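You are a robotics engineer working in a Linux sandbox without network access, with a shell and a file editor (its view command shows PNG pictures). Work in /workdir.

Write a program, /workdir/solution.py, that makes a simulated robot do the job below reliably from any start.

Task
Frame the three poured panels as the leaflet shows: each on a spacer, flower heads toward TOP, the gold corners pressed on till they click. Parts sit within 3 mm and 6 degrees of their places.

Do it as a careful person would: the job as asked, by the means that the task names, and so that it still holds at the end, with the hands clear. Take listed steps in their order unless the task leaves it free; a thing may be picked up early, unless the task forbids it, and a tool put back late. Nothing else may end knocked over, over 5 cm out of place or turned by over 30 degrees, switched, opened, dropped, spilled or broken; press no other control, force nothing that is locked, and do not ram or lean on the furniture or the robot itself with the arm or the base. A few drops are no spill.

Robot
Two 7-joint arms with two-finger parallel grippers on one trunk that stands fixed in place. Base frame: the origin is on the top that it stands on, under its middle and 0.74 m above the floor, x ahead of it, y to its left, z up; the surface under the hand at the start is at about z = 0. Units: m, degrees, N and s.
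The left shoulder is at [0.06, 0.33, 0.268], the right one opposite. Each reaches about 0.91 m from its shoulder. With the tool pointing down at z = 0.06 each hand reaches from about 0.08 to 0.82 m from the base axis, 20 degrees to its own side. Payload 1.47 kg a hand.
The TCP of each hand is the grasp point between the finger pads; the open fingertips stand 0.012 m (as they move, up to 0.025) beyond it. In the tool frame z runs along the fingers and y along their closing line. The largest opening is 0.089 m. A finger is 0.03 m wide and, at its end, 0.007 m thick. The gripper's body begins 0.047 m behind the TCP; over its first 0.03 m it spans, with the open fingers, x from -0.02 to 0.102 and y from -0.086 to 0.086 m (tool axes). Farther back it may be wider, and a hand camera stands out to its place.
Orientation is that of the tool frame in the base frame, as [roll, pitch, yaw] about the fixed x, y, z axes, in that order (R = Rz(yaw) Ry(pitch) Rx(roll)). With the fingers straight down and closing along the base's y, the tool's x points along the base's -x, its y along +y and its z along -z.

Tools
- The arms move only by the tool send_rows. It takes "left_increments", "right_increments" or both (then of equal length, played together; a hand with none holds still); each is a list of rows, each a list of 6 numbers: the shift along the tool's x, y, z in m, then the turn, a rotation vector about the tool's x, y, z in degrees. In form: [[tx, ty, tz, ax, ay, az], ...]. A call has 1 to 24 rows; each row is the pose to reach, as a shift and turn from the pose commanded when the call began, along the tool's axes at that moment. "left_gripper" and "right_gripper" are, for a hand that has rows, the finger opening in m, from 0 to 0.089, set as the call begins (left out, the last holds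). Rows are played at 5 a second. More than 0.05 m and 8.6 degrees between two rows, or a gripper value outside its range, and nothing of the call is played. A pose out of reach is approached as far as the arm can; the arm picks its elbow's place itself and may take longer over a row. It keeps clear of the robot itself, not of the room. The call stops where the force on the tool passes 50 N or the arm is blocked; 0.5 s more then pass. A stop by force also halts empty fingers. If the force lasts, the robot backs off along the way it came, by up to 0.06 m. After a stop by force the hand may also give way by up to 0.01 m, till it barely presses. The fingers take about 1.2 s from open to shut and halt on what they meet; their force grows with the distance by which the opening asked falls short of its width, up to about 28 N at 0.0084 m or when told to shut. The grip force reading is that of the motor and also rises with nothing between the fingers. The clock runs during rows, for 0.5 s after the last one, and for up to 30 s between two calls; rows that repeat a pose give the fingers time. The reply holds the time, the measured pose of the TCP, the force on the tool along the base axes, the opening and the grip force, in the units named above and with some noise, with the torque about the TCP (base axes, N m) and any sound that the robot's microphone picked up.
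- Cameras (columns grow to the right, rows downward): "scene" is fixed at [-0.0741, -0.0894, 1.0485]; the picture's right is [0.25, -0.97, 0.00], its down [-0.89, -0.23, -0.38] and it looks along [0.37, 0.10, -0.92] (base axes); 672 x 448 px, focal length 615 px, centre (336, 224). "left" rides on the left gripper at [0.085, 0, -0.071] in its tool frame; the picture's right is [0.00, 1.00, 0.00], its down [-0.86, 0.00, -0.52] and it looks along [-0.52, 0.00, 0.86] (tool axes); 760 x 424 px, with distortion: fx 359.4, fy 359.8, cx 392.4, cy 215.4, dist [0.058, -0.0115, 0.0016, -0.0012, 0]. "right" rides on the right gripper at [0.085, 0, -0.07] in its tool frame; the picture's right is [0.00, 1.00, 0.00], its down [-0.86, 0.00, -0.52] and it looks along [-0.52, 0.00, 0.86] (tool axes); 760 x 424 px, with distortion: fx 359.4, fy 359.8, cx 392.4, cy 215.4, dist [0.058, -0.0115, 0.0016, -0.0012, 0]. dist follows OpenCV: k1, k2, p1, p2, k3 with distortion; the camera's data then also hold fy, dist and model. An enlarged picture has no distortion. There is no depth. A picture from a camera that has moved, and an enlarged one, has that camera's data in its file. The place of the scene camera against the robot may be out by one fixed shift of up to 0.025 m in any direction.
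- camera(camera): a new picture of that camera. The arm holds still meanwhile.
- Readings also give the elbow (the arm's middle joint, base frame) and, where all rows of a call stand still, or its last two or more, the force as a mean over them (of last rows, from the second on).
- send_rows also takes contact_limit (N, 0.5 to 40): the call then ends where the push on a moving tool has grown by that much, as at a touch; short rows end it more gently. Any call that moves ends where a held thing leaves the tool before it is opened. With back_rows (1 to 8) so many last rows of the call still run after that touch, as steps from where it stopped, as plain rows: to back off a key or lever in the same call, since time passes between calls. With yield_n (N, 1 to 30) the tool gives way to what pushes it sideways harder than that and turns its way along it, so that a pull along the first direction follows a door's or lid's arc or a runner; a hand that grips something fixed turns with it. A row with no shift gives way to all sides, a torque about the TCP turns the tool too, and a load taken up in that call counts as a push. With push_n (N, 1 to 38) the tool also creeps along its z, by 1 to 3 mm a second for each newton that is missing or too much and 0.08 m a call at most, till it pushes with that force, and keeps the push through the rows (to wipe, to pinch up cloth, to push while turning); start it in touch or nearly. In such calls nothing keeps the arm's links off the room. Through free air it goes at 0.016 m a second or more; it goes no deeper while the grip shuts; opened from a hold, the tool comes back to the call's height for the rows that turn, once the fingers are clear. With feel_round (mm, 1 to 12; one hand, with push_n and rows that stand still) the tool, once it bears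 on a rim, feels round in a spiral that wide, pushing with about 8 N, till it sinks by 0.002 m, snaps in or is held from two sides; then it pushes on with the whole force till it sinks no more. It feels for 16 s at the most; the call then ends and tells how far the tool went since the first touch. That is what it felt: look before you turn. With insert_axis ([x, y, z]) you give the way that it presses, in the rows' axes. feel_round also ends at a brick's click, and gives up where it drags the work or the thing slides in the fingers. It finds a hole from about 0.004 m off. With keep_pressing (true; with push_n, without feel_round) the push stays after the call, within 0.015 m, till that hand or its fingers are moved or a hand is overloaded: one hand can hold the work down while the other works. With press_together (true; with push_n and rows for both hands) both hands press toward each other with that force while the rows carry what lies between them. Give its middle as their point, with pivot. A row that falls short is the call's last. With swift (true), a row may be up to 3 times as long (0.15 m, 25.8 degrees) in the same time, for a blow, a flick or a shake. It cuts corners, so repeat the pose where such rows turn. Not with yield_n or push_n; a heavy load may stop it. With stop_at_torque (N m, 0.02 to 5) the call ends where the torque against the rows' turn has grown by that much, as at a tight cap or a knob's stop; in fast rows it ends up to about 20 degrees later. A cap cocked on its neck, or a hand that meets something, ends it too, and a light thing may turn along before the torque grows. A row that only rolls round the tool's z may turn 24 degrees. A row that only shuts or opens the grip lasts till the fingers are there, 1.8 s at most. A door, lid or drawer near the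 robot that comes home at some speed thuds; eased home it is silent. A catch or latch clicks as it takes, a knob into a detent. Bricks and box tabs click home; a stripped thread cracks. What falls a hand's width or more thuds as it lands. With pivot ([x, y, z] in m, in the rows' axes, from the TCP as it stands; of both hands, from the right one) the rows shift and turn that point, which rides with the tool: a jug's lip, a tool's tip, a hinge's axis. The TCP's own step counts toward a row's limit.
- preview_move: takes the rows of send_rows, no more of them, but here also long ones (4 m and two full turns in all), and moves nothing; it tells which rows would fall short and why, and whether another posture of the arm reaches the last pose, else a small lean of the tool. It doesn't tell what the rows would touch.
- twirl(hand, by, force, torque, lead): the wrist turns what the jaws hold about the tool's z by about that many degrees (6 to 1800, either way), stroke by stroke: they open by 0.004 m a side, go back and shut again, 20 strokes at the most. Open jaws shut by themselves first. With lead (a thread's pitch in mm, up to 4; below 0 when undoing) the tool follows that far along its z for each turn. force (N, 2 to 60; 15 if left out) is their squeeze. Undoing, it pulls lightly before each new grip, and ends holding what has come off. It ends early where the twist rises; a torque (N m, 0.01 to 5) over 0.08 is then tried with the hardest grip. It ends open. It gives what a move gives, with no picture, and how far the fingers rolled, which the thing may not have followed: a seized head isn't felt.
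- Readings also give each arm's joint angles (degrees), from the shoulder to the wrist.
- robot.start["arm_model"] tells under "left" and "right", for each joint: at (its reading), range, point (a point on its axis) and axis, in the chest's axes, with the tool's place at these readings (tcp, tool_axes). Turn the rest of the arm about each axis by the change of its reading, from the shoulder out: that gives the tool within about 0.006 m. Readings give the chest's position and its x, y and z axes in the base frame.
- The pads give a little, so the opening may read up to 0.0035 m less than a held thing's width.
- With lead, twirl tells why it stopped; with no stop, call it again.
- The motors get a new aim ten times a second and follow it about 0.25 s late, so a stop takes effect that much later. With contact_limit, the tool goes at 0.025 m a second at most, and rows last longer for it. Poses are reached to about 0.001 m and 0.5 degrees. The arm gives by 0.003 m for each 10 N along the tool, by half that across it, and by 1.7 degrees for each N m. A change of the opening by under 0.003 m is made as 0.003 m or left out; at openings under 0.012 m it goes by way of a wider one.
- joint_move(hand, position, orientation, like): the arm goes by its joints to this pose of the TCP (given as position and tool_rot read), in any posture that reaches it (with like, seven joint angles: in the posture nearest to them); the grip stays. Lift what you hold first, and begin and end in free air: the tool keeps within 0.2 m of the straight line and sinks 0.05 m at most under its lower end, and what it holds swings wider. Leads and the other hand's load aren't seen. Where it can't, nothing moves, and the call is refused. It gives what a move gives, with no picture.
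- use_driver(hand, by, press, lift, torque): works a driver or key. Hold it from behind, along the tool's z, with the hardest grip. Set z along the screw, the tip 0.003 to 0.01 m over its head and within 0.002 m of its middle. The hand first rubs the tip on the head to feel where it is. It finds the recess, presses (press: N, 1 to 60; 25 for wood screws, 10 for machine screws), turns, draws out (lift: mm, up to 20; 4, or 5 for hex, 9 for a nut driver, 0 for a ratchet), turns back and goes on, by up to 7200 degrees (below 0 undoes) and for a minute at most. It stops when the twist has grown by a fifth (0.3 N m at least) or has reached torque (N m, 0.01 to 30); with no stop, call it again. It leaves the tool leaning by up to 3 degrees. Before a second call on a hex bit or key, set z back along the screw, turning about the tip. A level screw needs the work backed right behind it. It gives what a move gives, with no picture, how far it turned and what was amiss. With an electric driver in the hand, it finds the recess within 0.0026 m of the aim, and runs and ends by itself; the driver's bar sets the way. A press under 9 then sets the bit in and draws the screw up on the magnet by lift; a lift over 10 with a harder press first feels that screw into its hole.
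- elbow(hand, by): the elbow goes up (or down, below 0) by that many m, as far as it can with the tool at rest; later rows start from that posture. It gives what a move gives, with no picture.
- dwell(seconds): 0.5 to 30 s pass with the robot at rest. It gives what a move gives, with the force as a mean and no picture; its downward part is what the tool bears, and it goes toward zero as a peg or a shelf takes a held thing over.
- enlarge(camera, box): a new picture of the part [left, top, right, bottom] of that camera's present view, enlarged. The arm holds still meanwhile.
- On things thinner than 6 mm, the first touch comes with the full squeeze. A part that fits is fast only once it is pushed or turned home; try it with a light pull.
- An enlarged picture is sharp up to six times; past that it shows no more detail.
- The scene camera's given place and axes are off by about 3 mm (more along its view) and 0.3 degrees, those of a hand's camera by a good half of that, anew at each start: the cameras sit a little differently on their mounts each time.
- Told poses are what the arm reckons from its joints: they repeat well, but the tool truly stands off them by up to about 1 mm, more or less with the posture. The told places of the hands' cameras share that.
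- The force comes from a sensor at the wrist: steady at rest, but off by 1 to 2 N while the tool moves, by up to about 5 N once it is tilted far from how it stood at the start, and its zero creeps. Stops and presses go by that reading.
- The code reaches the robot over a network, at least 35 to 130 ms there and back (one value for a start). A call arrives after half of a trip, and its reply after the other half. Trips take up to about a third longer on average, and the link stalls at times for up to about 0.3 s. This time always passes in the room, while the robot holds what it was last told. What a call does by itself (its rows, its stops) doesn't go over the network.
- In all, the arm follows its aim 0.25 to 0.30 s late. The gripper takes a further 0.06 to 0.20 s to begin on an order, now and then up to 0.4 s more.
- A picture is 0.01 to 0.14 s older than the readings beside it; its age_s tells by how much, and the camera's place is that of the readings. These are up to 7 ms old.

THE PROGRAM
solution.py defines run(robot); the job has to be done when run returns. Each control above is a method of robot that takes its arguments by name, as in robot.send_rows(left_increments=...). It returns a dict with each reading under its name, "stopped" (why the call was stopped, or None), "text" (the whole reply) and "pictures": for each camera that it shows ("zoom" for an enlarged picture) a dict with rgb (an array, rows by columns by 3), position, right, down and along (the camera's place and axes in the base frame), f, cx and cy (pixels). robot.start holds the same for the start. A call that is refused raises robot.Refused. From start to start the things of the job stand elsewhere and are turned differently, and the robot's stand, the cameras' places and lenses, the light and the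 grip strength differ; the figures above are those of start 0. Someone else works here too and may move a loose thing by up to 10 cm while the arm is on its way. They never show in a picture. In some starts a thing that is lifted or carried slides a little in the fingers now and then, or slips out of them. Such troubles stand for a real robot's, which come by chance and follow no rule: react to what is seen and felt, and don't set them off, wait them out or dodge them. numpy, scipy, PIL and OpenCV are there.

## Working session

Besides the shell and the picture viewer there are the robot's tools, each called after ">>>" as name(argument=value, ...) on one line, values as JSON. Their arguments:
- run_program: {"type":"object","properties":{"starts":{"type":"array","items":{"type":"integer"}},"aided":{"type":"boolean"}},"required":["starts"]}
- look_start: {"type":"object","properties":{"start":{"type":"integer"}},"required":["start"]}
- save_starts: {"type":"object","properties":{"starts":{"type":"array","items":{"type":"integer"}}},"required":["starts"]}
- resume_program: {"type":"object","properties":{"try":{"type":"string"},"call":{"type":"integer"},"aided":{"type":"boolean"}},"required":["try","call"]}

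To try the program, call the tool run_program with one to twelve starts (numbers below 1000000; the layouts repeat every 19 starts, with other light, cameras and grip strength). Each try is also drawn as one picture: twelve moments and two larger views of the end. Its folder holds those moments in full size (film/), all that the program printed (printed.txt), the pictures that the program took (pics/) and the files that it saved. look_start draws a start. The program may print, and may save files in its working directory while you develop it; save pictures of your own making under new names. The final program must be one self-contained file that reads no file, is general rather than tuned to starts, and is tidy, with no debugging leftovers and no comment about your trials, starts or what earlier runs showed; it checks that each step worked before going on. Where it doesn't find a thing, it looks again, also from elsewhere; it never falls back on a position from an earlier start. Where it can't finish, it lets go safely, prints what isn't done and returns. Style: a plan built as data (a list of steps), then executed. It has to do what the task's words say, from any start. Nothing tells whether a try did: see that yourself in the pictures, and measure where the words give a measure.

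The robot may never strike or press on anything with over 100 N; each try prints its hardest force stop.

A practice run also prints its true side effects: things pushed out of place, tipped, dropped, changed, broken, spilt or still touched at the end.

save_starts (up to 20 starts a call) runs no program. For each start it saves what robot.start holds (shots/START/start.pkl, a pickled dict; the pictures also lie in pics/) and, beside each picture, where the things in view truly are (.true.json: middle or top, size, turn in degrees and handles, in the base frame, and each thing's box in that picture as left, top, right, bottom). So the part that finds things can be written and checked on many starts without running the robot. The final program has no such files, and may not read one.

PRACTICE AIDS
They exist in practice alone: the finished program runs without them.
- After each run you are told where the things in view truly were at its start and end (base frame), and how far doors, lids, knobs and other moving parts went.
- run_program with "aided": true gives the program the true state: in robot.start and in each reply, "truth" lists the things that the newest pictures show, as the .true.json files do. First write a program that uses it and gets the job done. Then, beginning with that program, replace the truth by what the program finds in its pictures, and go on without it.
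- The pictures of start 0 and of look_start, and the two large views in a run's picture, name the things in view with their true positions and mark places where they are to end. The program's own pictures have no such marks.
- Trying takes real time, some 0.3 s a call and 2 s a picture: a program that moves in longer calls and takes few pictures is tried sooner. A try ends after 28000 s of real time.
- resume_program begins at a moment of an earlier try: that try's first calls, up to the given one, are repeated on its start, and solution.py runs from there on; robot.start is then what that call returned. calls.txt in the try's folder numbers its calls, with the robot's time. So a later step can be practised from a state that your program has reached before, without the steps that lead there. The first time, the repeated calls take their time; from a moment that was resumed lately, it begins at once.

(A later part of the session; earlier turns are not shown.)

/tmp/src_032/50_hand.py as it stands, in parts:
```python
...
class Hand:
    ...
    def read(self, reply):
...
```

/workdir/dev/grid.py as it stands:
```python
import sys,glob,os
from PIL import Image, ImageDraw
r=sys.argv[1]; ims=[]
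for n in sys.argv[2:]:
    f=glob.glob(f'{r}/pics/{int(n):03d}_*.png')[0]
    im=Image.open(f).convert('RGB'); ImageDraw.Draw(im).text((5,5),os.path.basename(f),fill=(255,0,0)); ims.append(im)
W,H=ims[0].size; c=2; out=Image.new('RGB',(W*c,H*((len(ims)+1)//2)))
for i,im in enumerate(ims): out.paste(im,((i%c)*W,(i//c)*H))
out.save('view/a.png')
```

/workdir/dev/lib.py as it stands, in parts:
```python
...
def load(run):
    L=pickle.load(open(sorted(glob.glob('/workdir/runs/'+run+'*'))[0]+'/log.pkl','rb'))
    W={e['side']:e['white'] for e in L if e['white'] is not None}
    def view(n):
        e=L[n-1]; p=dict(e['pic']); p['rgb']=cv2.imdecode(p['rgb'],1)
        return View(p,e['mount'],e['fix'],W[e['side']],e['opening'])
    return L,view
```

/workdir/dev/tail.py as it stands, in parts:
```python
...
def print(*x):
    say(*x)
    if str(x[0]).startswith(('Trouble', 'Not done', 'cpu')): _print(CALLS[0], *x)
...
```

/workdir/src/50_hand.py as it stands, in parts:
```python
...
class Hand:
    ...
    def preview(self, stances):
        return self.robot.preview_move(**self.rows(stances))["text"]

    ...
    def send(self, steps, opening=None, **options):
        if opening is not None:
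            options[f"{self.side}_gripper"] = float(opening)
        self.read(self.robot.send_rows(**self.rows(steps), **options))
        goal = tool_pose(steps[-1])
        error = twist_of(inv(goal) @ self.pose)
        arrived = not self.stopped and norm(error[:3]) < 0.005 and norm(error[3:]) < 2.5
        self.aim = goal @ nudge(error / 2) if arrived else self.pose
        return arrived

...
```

```bash
cd /workdir && grep -E "calib" runs/033_start20*/log.txt; awk '/step 10 long/{p=1} p' runs/033_start202/log.txt | cut -c1-150 | head -120
```

```text
runs/033_start202/log.txt: 48/10 L calib  [ 1.9  0.3  2.7 -0.1 -0.2 -0. ] [0.97 0.95 0.94]
runs/033_start202/log.txt: 67/13 R calib  [-1.3  0.3 -2.7 -0.  -0.1 -0. ] [0.96 0.95 0.95]
runs/033_start205/log.txt: 49/10 L calib  [-0.7 -0.6 -2.1  0.1 -0.2 -0. ] [0.93 0.97 0.96]
runs/033_start205/log.txt: 68/13 R calib  [ 1.1  1.2  2.7  0.   0.1 -0. ] [0.96 0.97 0.94]
runs/033_start209/log.txt: 48/10 L calib  [-0.6  0.7 -1.2 -0.1 -0.1 -0. ] [0.96 0.97 0.96]
runs/033_start209/log.txt: 67/13 R calib  [ 2.2  0.7  1.4 -0.  -0.1 -0. ] [0.97 0.97 0.97]
---- call 558 step 10 long moulding
561/52 L way    long moulding 180 0 0 0 0.6
567/53 L sight  long moulding [312. 325.   4.] 0.85 err [ 0.3 -0.4] yaw 0 tilt 0 z [0.004, 0.028]
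567/53 L way    long moulding 180 0 0 0 0.6
581/54 L hover  long m [ 1.9 -0.3  0.5 -0.2 -0.1] 75 0.97 err [0.  1.4] yaw 0 tilt 0
581/54   board  [-0.   1.5  0. ] 108 0.69
582/54 L enter  [-2.3  0.1 50.5 -0.2  3.  -0.1] F [ 0.  0. -1.] 
583/54 L enter  [-3.1 -0.2 32.6  0.2  3.3  0. ] F [ 0. -0. -0.] 
584/54 L enter  [ 0.3  0.5 33.3  0.2  3.3 -0.1] F [ 0. -0. -1.] 
585/54 L enter  [ 1.4  0.2 27.5 -0.2  0.1  0. ] F [-0.  1.  0.] 
586/54 L enter  [ 0.2 -0.8 24.5  0.  -0.2 -0.1] F [ 0. -0. -0.] 
587/54 L down   [-0.  -1.  11.3] lean 0 F [-0. -0.  1.] 
588/54 L circle [ 1.   0.  11.2] lean 0 F [-0. -0.  4.] 
589/54 L circle [ 1.4  0.  11.2] lean 0 F [1. 1. 6.] 
590/54 L circle [-1.3  0.3  0.1] lean 0 F [-3.  0.  4.] 
597/55   board  [-0.9 -1.2  0.1] 180 0.96
597/55   check  long m [ 0.   0.8 -0.1] 173 0.88
602/55 L press  [-0.1 -0.6  0. ] lean 0 F [0. 0. 1.] 
---- call 603 step 11 long moulding
606/55 L way    long moulding 180 180 0 0 2.4
611/56 L sight  long moulding [311. 277.   4.] 0.92 err [ 0.5 -0. ] yaw -0 tilt 0 z [0.004, 0.028]
614/56 L way    long moulding 180 180 0 0 2.4
628/57 L hover  long m [ 0.5 -0.  -0.5  0.7  0. ] 80 0.96 err [ 0.3 -0.6] yaw 0 tilt 1
628/57   board  [ 0.8  0.2 -0.1] 59 0.94
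629/57 L enter  [-2.6 -0.2 50.   0.1  3.2  0.2] F [ 0.  0. -0.] 
630/57 L enter  [-2.5  0.3 32.8 -0.   3.   0.1] F [ 0. -0. -0.] 
631/57 L enter  [ 0.2  0.2 33.6 -0.   3.   0.1] F [ 0. -0. -1.] 
632/57 L enter  [ 0.  -0.  30.8  0.1  1.3 -0.2] F [ 0.  0. -0.] STOP
633/57 L enter  [-1.1 -0.2 26.7 -0.1  0.5  0.1] F [-0. -1.  3.] 
634/57 L down   [ 0.5 -0.3 27. ] lean -1 F [ 0. -0.  1.] 
638/58 L hover  long m [-1.5 -0.1 -4.6  5.8 -0.1] 90 0.94 err [-0.6 -0.3] yaw -0 tilt 6
638/58   board  [-0.1 -0.1 -0. ] 58 0.94
639/58 L enter  [-2.8  0.5 49.2  0.1  3.3 -0. ] F [ 0.  0. -1.] 
640/58 L enter  [-2.6 -0.7 33.  -0.3  3.  -0.1] F [ 0.  0. -1.] 
641/58 L enter  [-0.2 -0.4 32.7 -0.3  3.1 -0.1] F [ 0.  0. -1.] 
642/58 L enter  [ 1.1 -0.2 30.5  0.1  1.4 -0. ] F [ 0. -0. -1.] 
644/58 L enter  [ 1.1 -0.3 30.6  0.1  1.4 -0. ] F [ 0.  0. -1.] 
646/58 L down   [-0.1  1.8 27.4] lean -7 F [ 0.  0. -1.] 
653/59 L hover  long m [-0.2  0.  -1.2  1.   0.1] 90 0.93 err [-0.1 -0.7] yaw -0 tilt 1
653/59   board  [-0.6  0.2 -0.1] 61 0.92
654/59 L enter  [-2.9 -4.6 51.4  0.2  2.5 -0. ] F [ 0.  0. -1.] 
656/59 L enter  [-2.8 -4.8 51.3  0.2  2.5 -0. ] F [ 0. -0. -1.] 
657/59 L enter  [ 0.7 -0.  32.5 -0.3  3.4 -0. ] F [ 0. -0. -0.] 
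659/59 L enter  [ 1.1  0.4 31.8  0.   3.   0. ] F [ 0. -0. -0.] 
661/59 L enter  [ 1.1  0.4 31.8  0.   3.   0. ] F [ 0. -0. -0.] 
663/59 L down   [-0.3  2.2 30.3] lean -8 F [ 1. -1.  2.] 
    REFUSED 668 joint_move left [ 0.14 -0.14  0.11] [-180.    8.  -87.] it found no way there; nothing moved
672/60 L hover  long m [-0.3  0.  -0.7  0.9  0. ] 96 0.96 err [-0.  -1.1] yaw -1 tilt 1
672/60   board  [-0.1  0.1 -0.2] 63 0.94
674/60 L enter  [ -0.3 -24.9  61.3  -0.1   0.9   0.4] F [ 0. -0. -1.] 
676/60 L enter  [ -0.3 -24.9  61.3  -0.1   0.9   0.4] F [ 0. -0. -1.] 
678/60 L enter  [ -0.3 -24.9  61.3  -0.1   0.9   0.4] F [ 0.  0. -1.] 
680/60 L enter  [ -0.3 -24.8  61.3  -0.1   0.9   0.4] F [ 0.  0. -1.] 
682/60 L enter  [ -0.3 -24.9  61.3  -0.1   0.9   0.4] F [ 0.  0. -1.] 
684/60 L down   [25.1  1.6 61.9] lean -9 F [ 0.  0. -1.] 
Trouble: the long moulding won't go home.
691/60 L set    [ 0.7 -0.4  0.7]
738/68   whole  ([-0.8, -0.5, 0.3], 566, 0.67) ([-0.8, -0.5, 0.3], 566, 0.67) ([-0.8, -0.5, 0.3], 566, 0.67)
738/68   board  [ 0.2 -0.3 -0. ] 177 0.96
738/68 L survey [ 0.21 -0.09] -87 sho(312,182,0) lon(314,276,0) sho(312,230,0)
---- call 738 step 11 long moulding
743/68 L way    long moulding 180 180 0 15 2.6
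748/69 L sight  long moulding [313. 276.   4.] 0.93 err [0.3 0.3] yaw -0 tilt 0 z [0.004, 0.028]
748/69 L way    long moulding 180 180 0 15 2.6
762/70 L hover  long m [ 0.8 -0.  -1.2  1.3 -0. ] 79 0.91 err [-0.1 -0.8] yaw 0 tilt 2
762/70   board  [ 0.1  0.9 -0.1] 155 0.91
763/70 L enter  [-2.7  0.3 49.8  0.1  3.1  0.1] F [ 0. -0. -1.] 
764/70 L enter  [-2.8 -0.6 32.5  0.1  3.1  0.1] F [-0. -0. -1.] 
765/70 L enter  [ 0.2  0.2 33.2  0.1  3.1  0.1] F [-0. -0. -1.] 
766/70 L enter  [ 1.6 -0.3 27.5 -0.2  0.4 -0.3] F [ 0. -1. -1.] 
767/70 L enter  [ 0.7 -0.6 24.6 -0.1  0.3 -0.2] F [ 0.  0. -1.] 
768/70 L down   [-0.3  0.3  0.6] lean 14 F [-0.  1. -0.] 
774/71   board  [ 0.2 -0.1  0. ] 33 0.46
774/71   check  long m [ 0.   0.5 -0.1] 175 0.89
783/71 L press  [ 0.1 -0.1 -0.4] lean 0 F [0. 0. 0.] 
---- call 784 step 12 short moulding
784/71 L way    short moulding 180 180 0 0 0.2
790/72 L sight  short moulding [312. 229.   4.] 1.00 err [-0.   0.3] yaw 0 tilt 0 z [0.004, 0.028]
790/72 L way    short moulding 180 180 0 0 0.2
802/73 L hover  short  [ 1.2 -0.2  0.2  0.  -0.1] 83 0.99 err [0.7 0.9] yaw -0 tilt 0
802/73   board  [0.2 0.4 0.2] 34 0.55
803/73 L enter  [-2.7  0.1 50.8 -0.1  4.1  0.1] F [-0. -0. -1.] 
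804/73 L enter  [-2.9 -0.5 32.6 -0.1  4.1  0. ] F [-0.  0. -1.] 
805/73 L enter  [ 0.6  0.3 33.2 -0.1  4.1  0. ] F [-0. -0. -1.] 
806/73 L enter  [ 1.1  1.4 29.6  0.2  1.   0.2] F [-0.  0.  3.] 
807/73 L enter  [ 0.5  0.9 25.9  0.3  0.1 -0.1] F [-2. -0.  3.] 
808/73 L down   [-0.7 -0.  21.8] lean 0 F [-0. -1.  0.] 
812/74 L hover  short  [-2.   0.  -0.6  9.1  0.1] 97 0.95 err [0.6 0.6] yaw 0 tilt 9
812/74   board  [-0.1  0.1  0.1] 29 0.54
813/74 L enter  [-3.2 -0.1 50.2 -0.1  4.4  0.1] F [-0. -0. -1.] 
814/74 L enter  [-2.1  0.4 32.4  0.1  3.9  0.1] F [-0. -0. -1.] 
815/74 L enter  [ 0.4 -0.2 33.5  0.2  4.   0. ] F [ 0.  0. -1.] 
816/74 L enter  [ 0.9  1.  29.1  0.1  1.1  0.1] F [-1.  0.  3.] 
817/74 L enter  [ 0.6  0.8 25.4  0.1  0.1 -0.1] F [-2. -0.  3.] 
818/74 L down   [-0.2  0.5 22.1] lean -9 F [-0. -0.  0.] 
822/75 L hover  short  [-1.8  0.  -0.6  8.9  0. ] 120 1.00 err [-0.1  0.7] yaw -0 tilt 9
822/75   board  [ 0.2 -0.   0. ] 51 0.77
823/75 L enter  [-2.9  0.1 50.4  0.1  4.3  0. ] F [-0. -0. -1.] 
824/75 L enter  [-2.9 -0.  32.7  0.1  4.3  0. ] F [-0.  0. -1.] 
825/75 L enter  [ 0.7  0.  32.4 -0.3  4.1  0. ] F [ 0. -0. -1.] 
826/75 L enter  [ 1.   0.5 29.3  0.1  0.7  0.1] F [-1.  1.  2.] 
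827/75 L enter  [ 0.4 -0.  25.4  0.   0.2 -0.2] F [-2. -0.  3.] 
828/75 L down   [-0.  0. 22.] lean -18 F [-0.  0.  0.] 
832/76 L hover  short  [-1.7 -0.  -0.7  9.   0. ] 107 0.97 err [0.2 0.4] yaw 0 tilt 9
832/76   board  [ 0.1 -0.2 -0. ] 53 0.85
833/76 L enter  [-2.5  0.1 49.8  0.1  4.5  0. ] F [-0. -0. -1.] 
834/76 L enter  [-2.6  0.1 32.6  0.1  4.5 -0.1] F [-0. -0. -1.] 
835/76 L enter  [-0.   0.5 33.6 -0.1  3.8 -0. ] F [-0.  0. -1.] 
836/76 L enter  [ 1.   0.9 29.   0.1  0.6  0.2] F [-2. -1.  3.] 
837/76 L enter  [ 0.4  0.3 25.2  0.1  0.2  0.1] F [-2. -0.  2.] 
838/76 L down   [-0.1  0.2 22.3] lean -27 F [-1. -0.  0.] 
Trouble: the short moulding won't go home.
845/76 L set    [ 0.  -0.5 -6.8]
885/84   whole  ([-29.8, -15.8, -89.6], 62, 0.06) ([-1.0, 0.2, -0.3], 563, 0.55) ([-1.0, 0.2, -0.3], 564, 0.56)
885/84   board  [-0.  -0.4  0. ] 48 0.69
885/84 L survey [ 0.21 -0.09] -87 sho(316,230,0) sho(314,182,0)
---- call 885 step 12 short moulding
885/84 L way    short moulding 180 180 0 0 0.2
890/85 L sight  short moulding [314. 228.   4.] 0.99 err [-0.2  0.5] yaw 0 tilt 0 z [0.004, 0.028]
890/85 L way    short moulding 180 180 0 0 0.2
```

```bash
cd /workdir && cat dev/lib.py | head -50; cat dev/state.py; cat dev/xr.py; awk '/step 12 short/{c++} c>=2' runs/033_start202/log.txt | cut -c1-150 | head -70
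```

```text
import glob,pickle,sys,time
for f in sorted(glob.glob('/workdir/src/*.py')): exec(compile(open(f).read(),f,'exec'))
np.set_printoptions(precision=2,suppress=True,linewidth=170)
def logs(pat='runs/01[01]_*'):
    for d in sorted(glob.glob('/workdir/'+pat)):
        L=pickle.load(open(d+'/log.pkl','rb'))
        for h in('left','right'):
            E=[e for e in L if e['hand']==h]
            W=np.median([table_colour(e['pic']['rgb']) for e in E if e['tag']=='survey'],0)
            M=inv(E[-1]['pose'])@camera_pose(E[-1]['pic'])
            for e in E: e['view']=View(e['pic'],M,np.eye(4),W,e['opening'])
        T={}
        for e in L:
            for t in e['truth']:
                if 'size' in t: T[(t['name'],round(t['centre'][0],2),round(t['centre'][1],2))]=t
        yield d.split('_')[-1],L,list(T.values())
def draw(view,fits,scale=1,mask=True):
    im=(np.clip(view.rgb,0,1)*255).astype(np.uint8)[:,:,::-1].copy()
    if mask:
        c,_=cv2.findContours((view.free<.5).astype(np.uint8),cv2.RETR_LIST,cv2.CHAIN_APPROX_NONE); cv2.drawContours(im,c,-1,(255,255,0),1)
    im=cv2.resize(im,None,fx=scale,fy=scale,interpolation=cv2.INTER_CUBIC)
    for f in fits:
        e=f.edges; er=e.errors(view,f.pose)
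        for p,w,r in zip(view.project(apply(f.pose,e.points)),e.weights,er):
            cv2.circle(im,tuple(((p+.5)*scale-.5).round().astype(int)),1 if scale>1 else 0,(0,255,0) if w>0 and abs(r)<1.5 else (0,0,255),-1)
    return im
def sheet(ims,cols,scale=1,out='/workdir/view/a.png'):
    H=max(i.shape[0] for i in ims);W=max(i.shape[1] for i in ims)
    ims=[cv2.copyMakeBorder(i,0,H-i.shape[0],0,W-i.shape[1],0) for i in ims]
    while len(ims)%cols: ims.append(ims[0]*0)
    cv2.imwrite(out,cv2.resize(np.vstack([np.hstack(ims[i:i+cols]) for i in range(0,len(ims),cols)]),None,fx=scale,fy=scale,interpolation=cv2.INTER_AREA))
def load(run):
    L=pickle.load(open(sorted(glob.glob('/workdir/runs/'+run+'*'))[0]+'/log.pkl','rb'))
    W={e['side']:e['white'] for e in L if e['white'] is not None}
    def view(n):
        e=L[n-1]; p=dict(e['pic']); p['rgb']=cv2.imdecode(p['rgb'],1)
        return View(p,e['mount'],e['fix'],W[e['side']],e['opening'])
    return L,view
import pickle,sys
R,S=pickle.load(open('/workdir/runs/%s/calls.pkl'%sys.argv[1],'rb'))
open('/tmp/state.py','w').write('\nSTATE = %r\n'%(S[int(sys.argv[2])],))
_J = Job
def _resume(robot):
    global Job
    job = thaw(robot, STATE)
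    for hand in job.hands: hand.aim = hand.pose
    Job = lambda robot: job
    _plain(robot)
_plain, _run = _run, _resume
---- call 885 step 12 short moulding
885/84 L way    short moulding 180 180 0 0 0.2
890/85 L sight  short moulding [314. 228.   4.] 0.99 err [-0.2  0.5] yaw 0 tilt 0 z [0.004, 0.028]
890/85 L way    short moulding 180 180 0 0 0.2
902/86 L hover  short  [ 1.6 -0.2  0.2  0.  -0. ] 85 1.00 err [ 0.9 -0.2] yaw -0 tilt 0
902/86   board  [0.7 0.2 0.2] 29 0.50
903/86 L enter  [-3.1 -0.1 49.8  0.1  4.2  0.2] F [-0. -0. -0.] 
904/86 L enter  [-2.2  0.2 33.1  0.1  4.2  0.2] F [-0. -0. -0.] 
905/86 L enter  [ 0.1  0.3 32.9  0.1  4.2 -0.3] F [-0. -0. -0.] 
906/86 L enter  [ 1.   1.  29.6 -0.1  0.7  0. ] F [-1.  0.  4.] 
907/86 L enter  [-0.1  0.8 25.6  0.2  0.   0. ] F [-2. -1.  3.] 
908/86 L down   [-0.4  0.1 22.1] lean 0 F [-0. -0.  0.] 
912/87 L hover  short  [-2.   0.  -0.6  9.1  0. ] 95 0.95 err [ 0.7 -0.4] yaw 0 tilt 9
912/87   board  [-0.1  0.3  0.1] 30 0.54
913/87 L enter  [-2.7  0.5 50.4  0.2  4.3 -0.2] F [-0. -0. -1.] 
914/87 L enter  [-3.6 -0.5 32.8 -0.1  4.1  0. ] F [-0.  0. -0.] 
915/87 L enter  [ 0.6 -0.7 33.5 -0.1  4.1  0. ] F [-0. -0. -1.] 
916/87 L enter  [ 1.5  1.  28.5  0.   0.6  0.1] F [-1. -0.  3.] 
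917/87 L enter  [ 0.5  0.3 26.3  0.   0.2 -0.2] F [-1. -1.  2.] 
918/87 L down   [ 0.1 -0.1 21.9] lean -9 F [-1. -0.  1.] 
922/88 L hover  short  [-1.8 -0.  -0.5  8.9  0. ] 121 1.00 err [0.8 0.5] yaw 0 tilt 9
922/88   board  [ 0.4 -0.1 -0. ] 50 0.78
923/88 L enter  [-2.5 -0.3 50.2  0.2  4.2 -0.1] F [-1.  0. -0.] 
924/88 L enter  [-2.6  0.1 32.6  0.2  4.1 -0.1] F [-0. -0. -0.] 
925/88 L enter  [-0.3  0.  32.7 -0.2  3.9 -0. ] F [-0.  0. -0.] 
926/88 L enter  [ 2.2 -0.2 27.8 -0.1  0.7  0.1] F [-1.  0. -1.] 
927/88 L enter  [ 1.4 -0.2 24.7 -0.2 -0.2 -0.1] F [-3. -1.  0.] 
928/88 L down   [-1.   0.1  0.3] lean -18 F [-1.  0.  0.] 
933/89   board  [ 0.  0. -0.] 0 0.00
933/89   check  short  [ 0.  -0.1 -0.3] 140 0.86
938/89 L press  [ 0.1 -0.4 -0.2] lean 0 F [-0.  0.  0.] 
---- call 939 step 13 short moulding
942/89 L way    short moulding 180 180 0 0 1.4
947/90 L sight  short moulding [312. 181.   4.] 0.99 err [0.2 0.1] yaw -0 tilt 0 z [0.004, 0.028]
950/90 L way    short moulding 180 180 0 0 1.4
961/91 L hover  short  [ 1.  -0.2 -2.5  2.4 -0.1] 97 1.00 err [0.9 0.6] yaw 0 tilt 3
961/91   board  [-0.3  0.1 -0.3] 64 0.97
962/91 L enter  [-2.2 -0.1 50.   0.1  4.  -0.2] F [-0.  0. -1.] 
963/91 L enter  [-3.2 -0.4 32.9  0.1  4.  -0.2] F [-0.  0. -1.] 
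964/91 L enter  [ 0.2  0.5 33.   0.1  4.1  0.3] F [-0.  0. -0.] 
965/91 L enter  [ 0.8  1.1 31.5 -0.   1.   0.2] F [-1.  2.  5.] 
966/91 L enter  [ 1.2  0.9 26.6  0.3  0.3  0.1] F [-2.  0.  4.] 
967/91 L down   [-1.1 -0.2 25.1] lean -2 F [-1.  0.  1.] 
971/92 L hover  short  [-2.4  0.  -3.4  8.8 -0.1] 119 0.98 err [1.1 0.3] yaw -0 tilt 9
971/92   board  [ 0.1  0.1 -0.1] 64 0.97
972/92 L enter  [-3.   0.1 50.3  0.   4.2  0.1] F [-0.  0. -1.] 
973/92 L enter  [-2.8  0.1 32.7  0.   4.2  0.1] F [-0.  0. -0.] 
974/92 L enter  [ 1.  -0.3 33.4  0.   4.2  0.1] F [-0. -0. -1.] 
975/92 L enter  [ 1.6  1.1 29.5  0.1  0.8  0.1] F [-2.  0.  3.] 
976/92 L enter  [ 0.9  1.1 26.2  0.  -0.   0. ] F [-2. -1.  3.] 
977/92 L down   [-0.6  0.4 25.2] lean -11 F [-0. -0.  1.] 
981/93 L hover  short  [-2.4 -0.1 -3.8  9.1  0. ] 114 1.00 err [ 0.5 -0.1] yaw -0 tilt 9
981/93   board  [ 0.   0.  -0.1] 64 0.91
982/93 L enter  [-2.4 -0.1 49.7  0.1  4.1 -0. ] F [-0.  0. -1.] 
983/93 L enter  [-2.8  0.  32.8  0.2  4.2 -0. ] F [-0.  0. -1.] 
984/93 L enter  [ 0.4 -0.7 33.6  0.1  4.2 -0.1] F [-0.  0. -1.] 
985/93 L enter  [ 1.9  0.3 27.5 -0.1  0.2 -0. ] F [-0.  0. -1.] 
986/93 L enter  [ 1.2 -0.5 24.3 -0.1  0.2 -0. ] F [-2. -0. -0.] 
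987/93 L down   [-1.2  0.  12.8] lean -20 F [-2. -0. -0.] 
988/93 L circle [-1.9  0.4  0.1] lean -20 F [1. 2. 4.] 
995/94   board  [0. 0. 0.] 0 0.00
995/94   check  short  [ 0.  -0.   0.4] 145 0.86
1004/94 L press  [ 0.1 -0.7 -0.2] lean 0 F [-0. -0.  0.] 
1017/95   whole  ([0.2, -0.8, 0.3], 597, 0.5)
1017/95   board  [ 0.  0. -0.] 0 0.00
1017/95   check  blue p [-0.5 -1.3 -0. ] 74 0.59
1017/95   check  teal p [-0.   0.4  0.1] 99 0.80
1017/95   check  purple [-0.3  0.7  0.1] 81 0.64
1017/95   check  corner [-0.2 -0.2  1. ] 26 0.58
1017/95   check  corner [ 0.  0. -0.] 0 0.00
```

```bash
cd /workdir && python3 - <<'EOF'
import glob,re,numpy as np
# per moulding attempt: steps and outcome
for f in sorted(glob.glob('runs/031*/log.txt')+glob.glob('runs/033*/log.txt')+glob.glob('runs/029*/log.txt')):
    L=open(f).read().split('\n'); out=[]; i=0
    while i<len(L):
        if ' enter ' in L[i]:
            blk=[]
            while ' down ' not in L[i]:
                if ' enter ' in L[i]: blk.append(L[i])
                i+=1
            z=float(re.search(r'\[(.*?)\]',L[i]).group(1).split()[2])
            Fs=[np.array(re.search(r'F \[(.*?)\]',b).group(1).split(),float) for b in blk]
            out.append('%s%d/%d%s:%.0f'%(blk[0].split()[1],np.hypot(*Fs[2][:2]),np.hypot(*Fs[3][:2]),'S'*any('STOP' in b for b in blk),z))
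        i+=1
    print(f.split('/')[1],' '.join(out))
EOF
```

```text
029_start113 R0/0:0 R0/1:0
029_start76 L0/0:-0 L0/0:-0 L0/3:-0 L0/1:-0
029_start77 L1/2:-0 L3/4:10 L0/2:-0 L4/6:12
029_start78 L1/1:-0 L1/2:-0 L1/1:13 L1/1:-0
029_start79 
029_start80 L1/2:0 L3/6:11 L3/6:12 L5/4:-0
029_start81 L0/3:10 L1/0:0 L0/2:0 L2/2:-0
029_start82 L1/2:11 L3/4:-0 L0/2:-0 L1/1:-0
029_start83 L0/0:0 L2/4:0 L0/1:0 L0/2:1
029_start88 L0/0:1 L0/3:0 L1/3:12 L0/2:0
029_start93 R0/3:0 L1/3:11 R0/0:-0 R0/3:-0
029_start94 R0/3:-0 R0/3:2
031_start112 R0/3:-0 L1/5:0 R1/2:-0 R1/2:-0
031_start132 R1/1:1 R1/1:3 R2/6:1 R1/4:-0
031_start151 R2/2:1 R2/3:10 R3/4:0 R2/3:11
031_start84 L1/1:1 L1/3:12 L5/4:10 L3/5:12
031_start85 L1/2:-0 L0/1:-0 L2/5:11 L3/4:11
031_start86 L0/1:0 L0/1:1 L0/1:-0 R0/1:0
031_start87 L3/5:11 L0/2:8 L4/4:1 L3/4:12 L3/4:9
031_start89 L1/1:0 L0/1:0 L3/4:12 L3/3:11
031_start90 L0/2:0 L0/3:10 L0/1:-0 L0/1:0
031_start91 L3/4:4 L1/2:-0 L3/4:-0 L3/3:-1
031_start92 L1/2:-0 L1/1:9 L1/1:21 L1/1:13 L1/1:8
031_start98 L1/1:0 L1/2:-0 L0/1:-0 L0/1:0
033_start202 L0/1:11 L0/0S:27 L0/0:27 L0/0:30 L0/0:62 L0/1:1 L0/0:22 L0/1:22 L0/1:22 L0/2:22 L0/1:22 L0/1:22 L0/1:0 L0/2:25 L0/2:25 L0/0:13
033_start205 L2/2:11 L1/1:-0 L1/2:-0 L1/3:-0
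033_start209 L1/1:21 L1/1:0 L1/1:21 L1/1:20 L1/1:10 L1/3:10 L1/1:-0
```

```bash
cd /workdir && python3 - <<'EOF'
import glob,os,json
for r in ('209','205'):
    fs=sorted(glob.glob('/workdir/runs/032_start%s/pics/*.json'%r),key=lambda f:int(os.path.basename(f).split('_')[0]))[15:75]
    print(r,' '.join('%s(%d,%d,%d)'%(os.path.basename(f)[:-5].replace('_left','L').replace('_right','R'),*[round(v*1000) for v in json.load(open(f))['position']]) for f in fs))
EOF
awk '$1>=628 && $1<=675' runs/032_start202/calls.txt | tr '\n' ';' | sed 's/send_rows/S/g; s/joint_move/J/g; s/preview_move/P/g'
```

```text
209 083R(201,22,286) 088R(231,-212,223) 105R(221,127,170) 115R(191,50,232) 129R(231,-382,223) 145R(298,130,170) 153R(256,23,231) 167R(231,-297,224) 181R(370,117,169) 189R(322,-3,231) 201R(403,-381,228) 213R(340,-604,356) 218R(340,-424,355) 222R(339,-245,356) 226R(339,-64,356) 234L(341,473,356) 238L(340,294,356) 242L(341,114,356) 253R(278,75,306) 259R(343,-363,228) 270R(344,-378,228) 272R(344,-364,228) 283R(349,-369,228) 294R(334,-373,228) 296R(344,-363,228) 309R(328,-392,228) 313R(344,-363,228) 326R(308,-385,228) 330R(344,-364,228) 341R(348,-368,228) 351R(344,-373,228) 365R(271,-694,356) 369R(269,-515,355) 374R(269,-335,356) 378R(269,-155,356) 386L(270,383,356) 390L(271,204,356) 394L(270,23,356) 406R(277,74,306) 411R(345,-365,227) 433R(142,-72,170) 442R(191,49,244) 457R(404,-213,229) 468R(287,102,170) 476R(261,37,244) 488R(405,-297,228) 500R(353,75,170) 507R(327,10,244) 520R(337,207,211) 541R(310,-296,211) 544R(371,-400,116) 565R(311,-295,210) 581R(186,-51,183) 591R(106,-20,218) 608R(294,219,211) 626R(310,-295,211) 629R(371,-401,116) 647R(311,-296,210) 659R(209,236,183) 667R(176,157,217)
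205 083R(267,-16,286) 088R(233,-212,224) 090R(231,-298,224) 107R(253,83,149) 116R(251,-24,231) 130R(224,-382,224) 145R(325,105,170) 153R(321,-25,232) 166R(229,-298,224) 168R(235,-212,224) 183R(340,-604,356) 187R(339,-424,356) 191R(340,-244,356) 196R(340,-64,356) 203L(339,473,356) 208L(340,294,356) 212L(339,114,355) 223R(326,31,305) 230R(270,-694,356) 234R(270,-514,355) 238R(270,-334,356) 243R(270,-154,356) 251L(269,383,356) 256L(269,204,356) 260L(269,24,356) 272R(321,30,306) 276R(241,-242,223) 290R(395,74,170) 298R(393,-25,232) 311R(399,-390,228) 324R(253,61,169) 331R(252,-11,244) 343R(406,-220,228) 353R(324,59,170) 361R(323,-11,244) 372R(402,-306,228) 385R(395,58,170) 392R(393,-12,244) 408R(352,212,211) 430R(307,-300,212) 433R(370,-405,116) 451R(308,-300,209) 463R(198,-34,183) 472R(196,-119,218) 490R(304,221,211) 511R(308,-300,211) 514R(369,-405,116) 531R(308,-299,209) 544R(202,156,183) 551R(200,71,218) 571L(424,304,211) 604R(308,-300,211) 607R(367,-406,116) 625R(306,-299,209) 636R(446,-37,184) 643R(444,-123,218) 667L(484,309,210) 693R(300,-649,356) 697R(300,-469,356) 701R(300,-289,356)
628 995.8 s S;629 997.7 s S;630 998.9 s S;631 1000.6 s S;632 1002.0 s S;633 1003.3 s S;634 1004.3 s S;635 1006.1 s J;636 1007.1 s S;637 1007.3 s camera;638 1009.3 s S;639 1010.6 s S;640 1011.5 s S;641 1013.6 s S;642 1014.9 s S;643 1016.0 s S;644 1017.0 s S;645 1018.1 s S;646 1020.5 s S;647 1021.4 s S;648 1022.2 s S;649 1033.2 s S;650 1035.4 s J;651 1036.7 s J;652 1037.7 s S;653 1037.8 s camera;654 1039.1 s J;655 1041.4 s J;656 1043.0 s J;657 1044.9 s J;658 1046.0 s S;659 1048.0 s S;660 1050.3 s S;661 1051.6 s S;662 1052.8 s S;663 1053.7 s J;664 1056.1 s J;665 1058.3 s J;666 1059.3 s J;667 1061.6 s S;668 1063.3 s J;669 1063.5 s camera;670 1065.2 s J;671 1066.7 s J;672 1068.1 s J;673 1068.2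 s camera;674 1069.4 s J;675 1071.2 s J;
```

```bash
cd /workdir && rm -f view/a.png; python3 dev/grid.py runs/032_start209 201 259 270 283 309 326 351 411; cp view/a.png view/b1.png;  python3 dev/grid.py runs/032_start205 166 168 187 191 234 276; cp view/a.png view/b2.png
```

```text
(no output)
```

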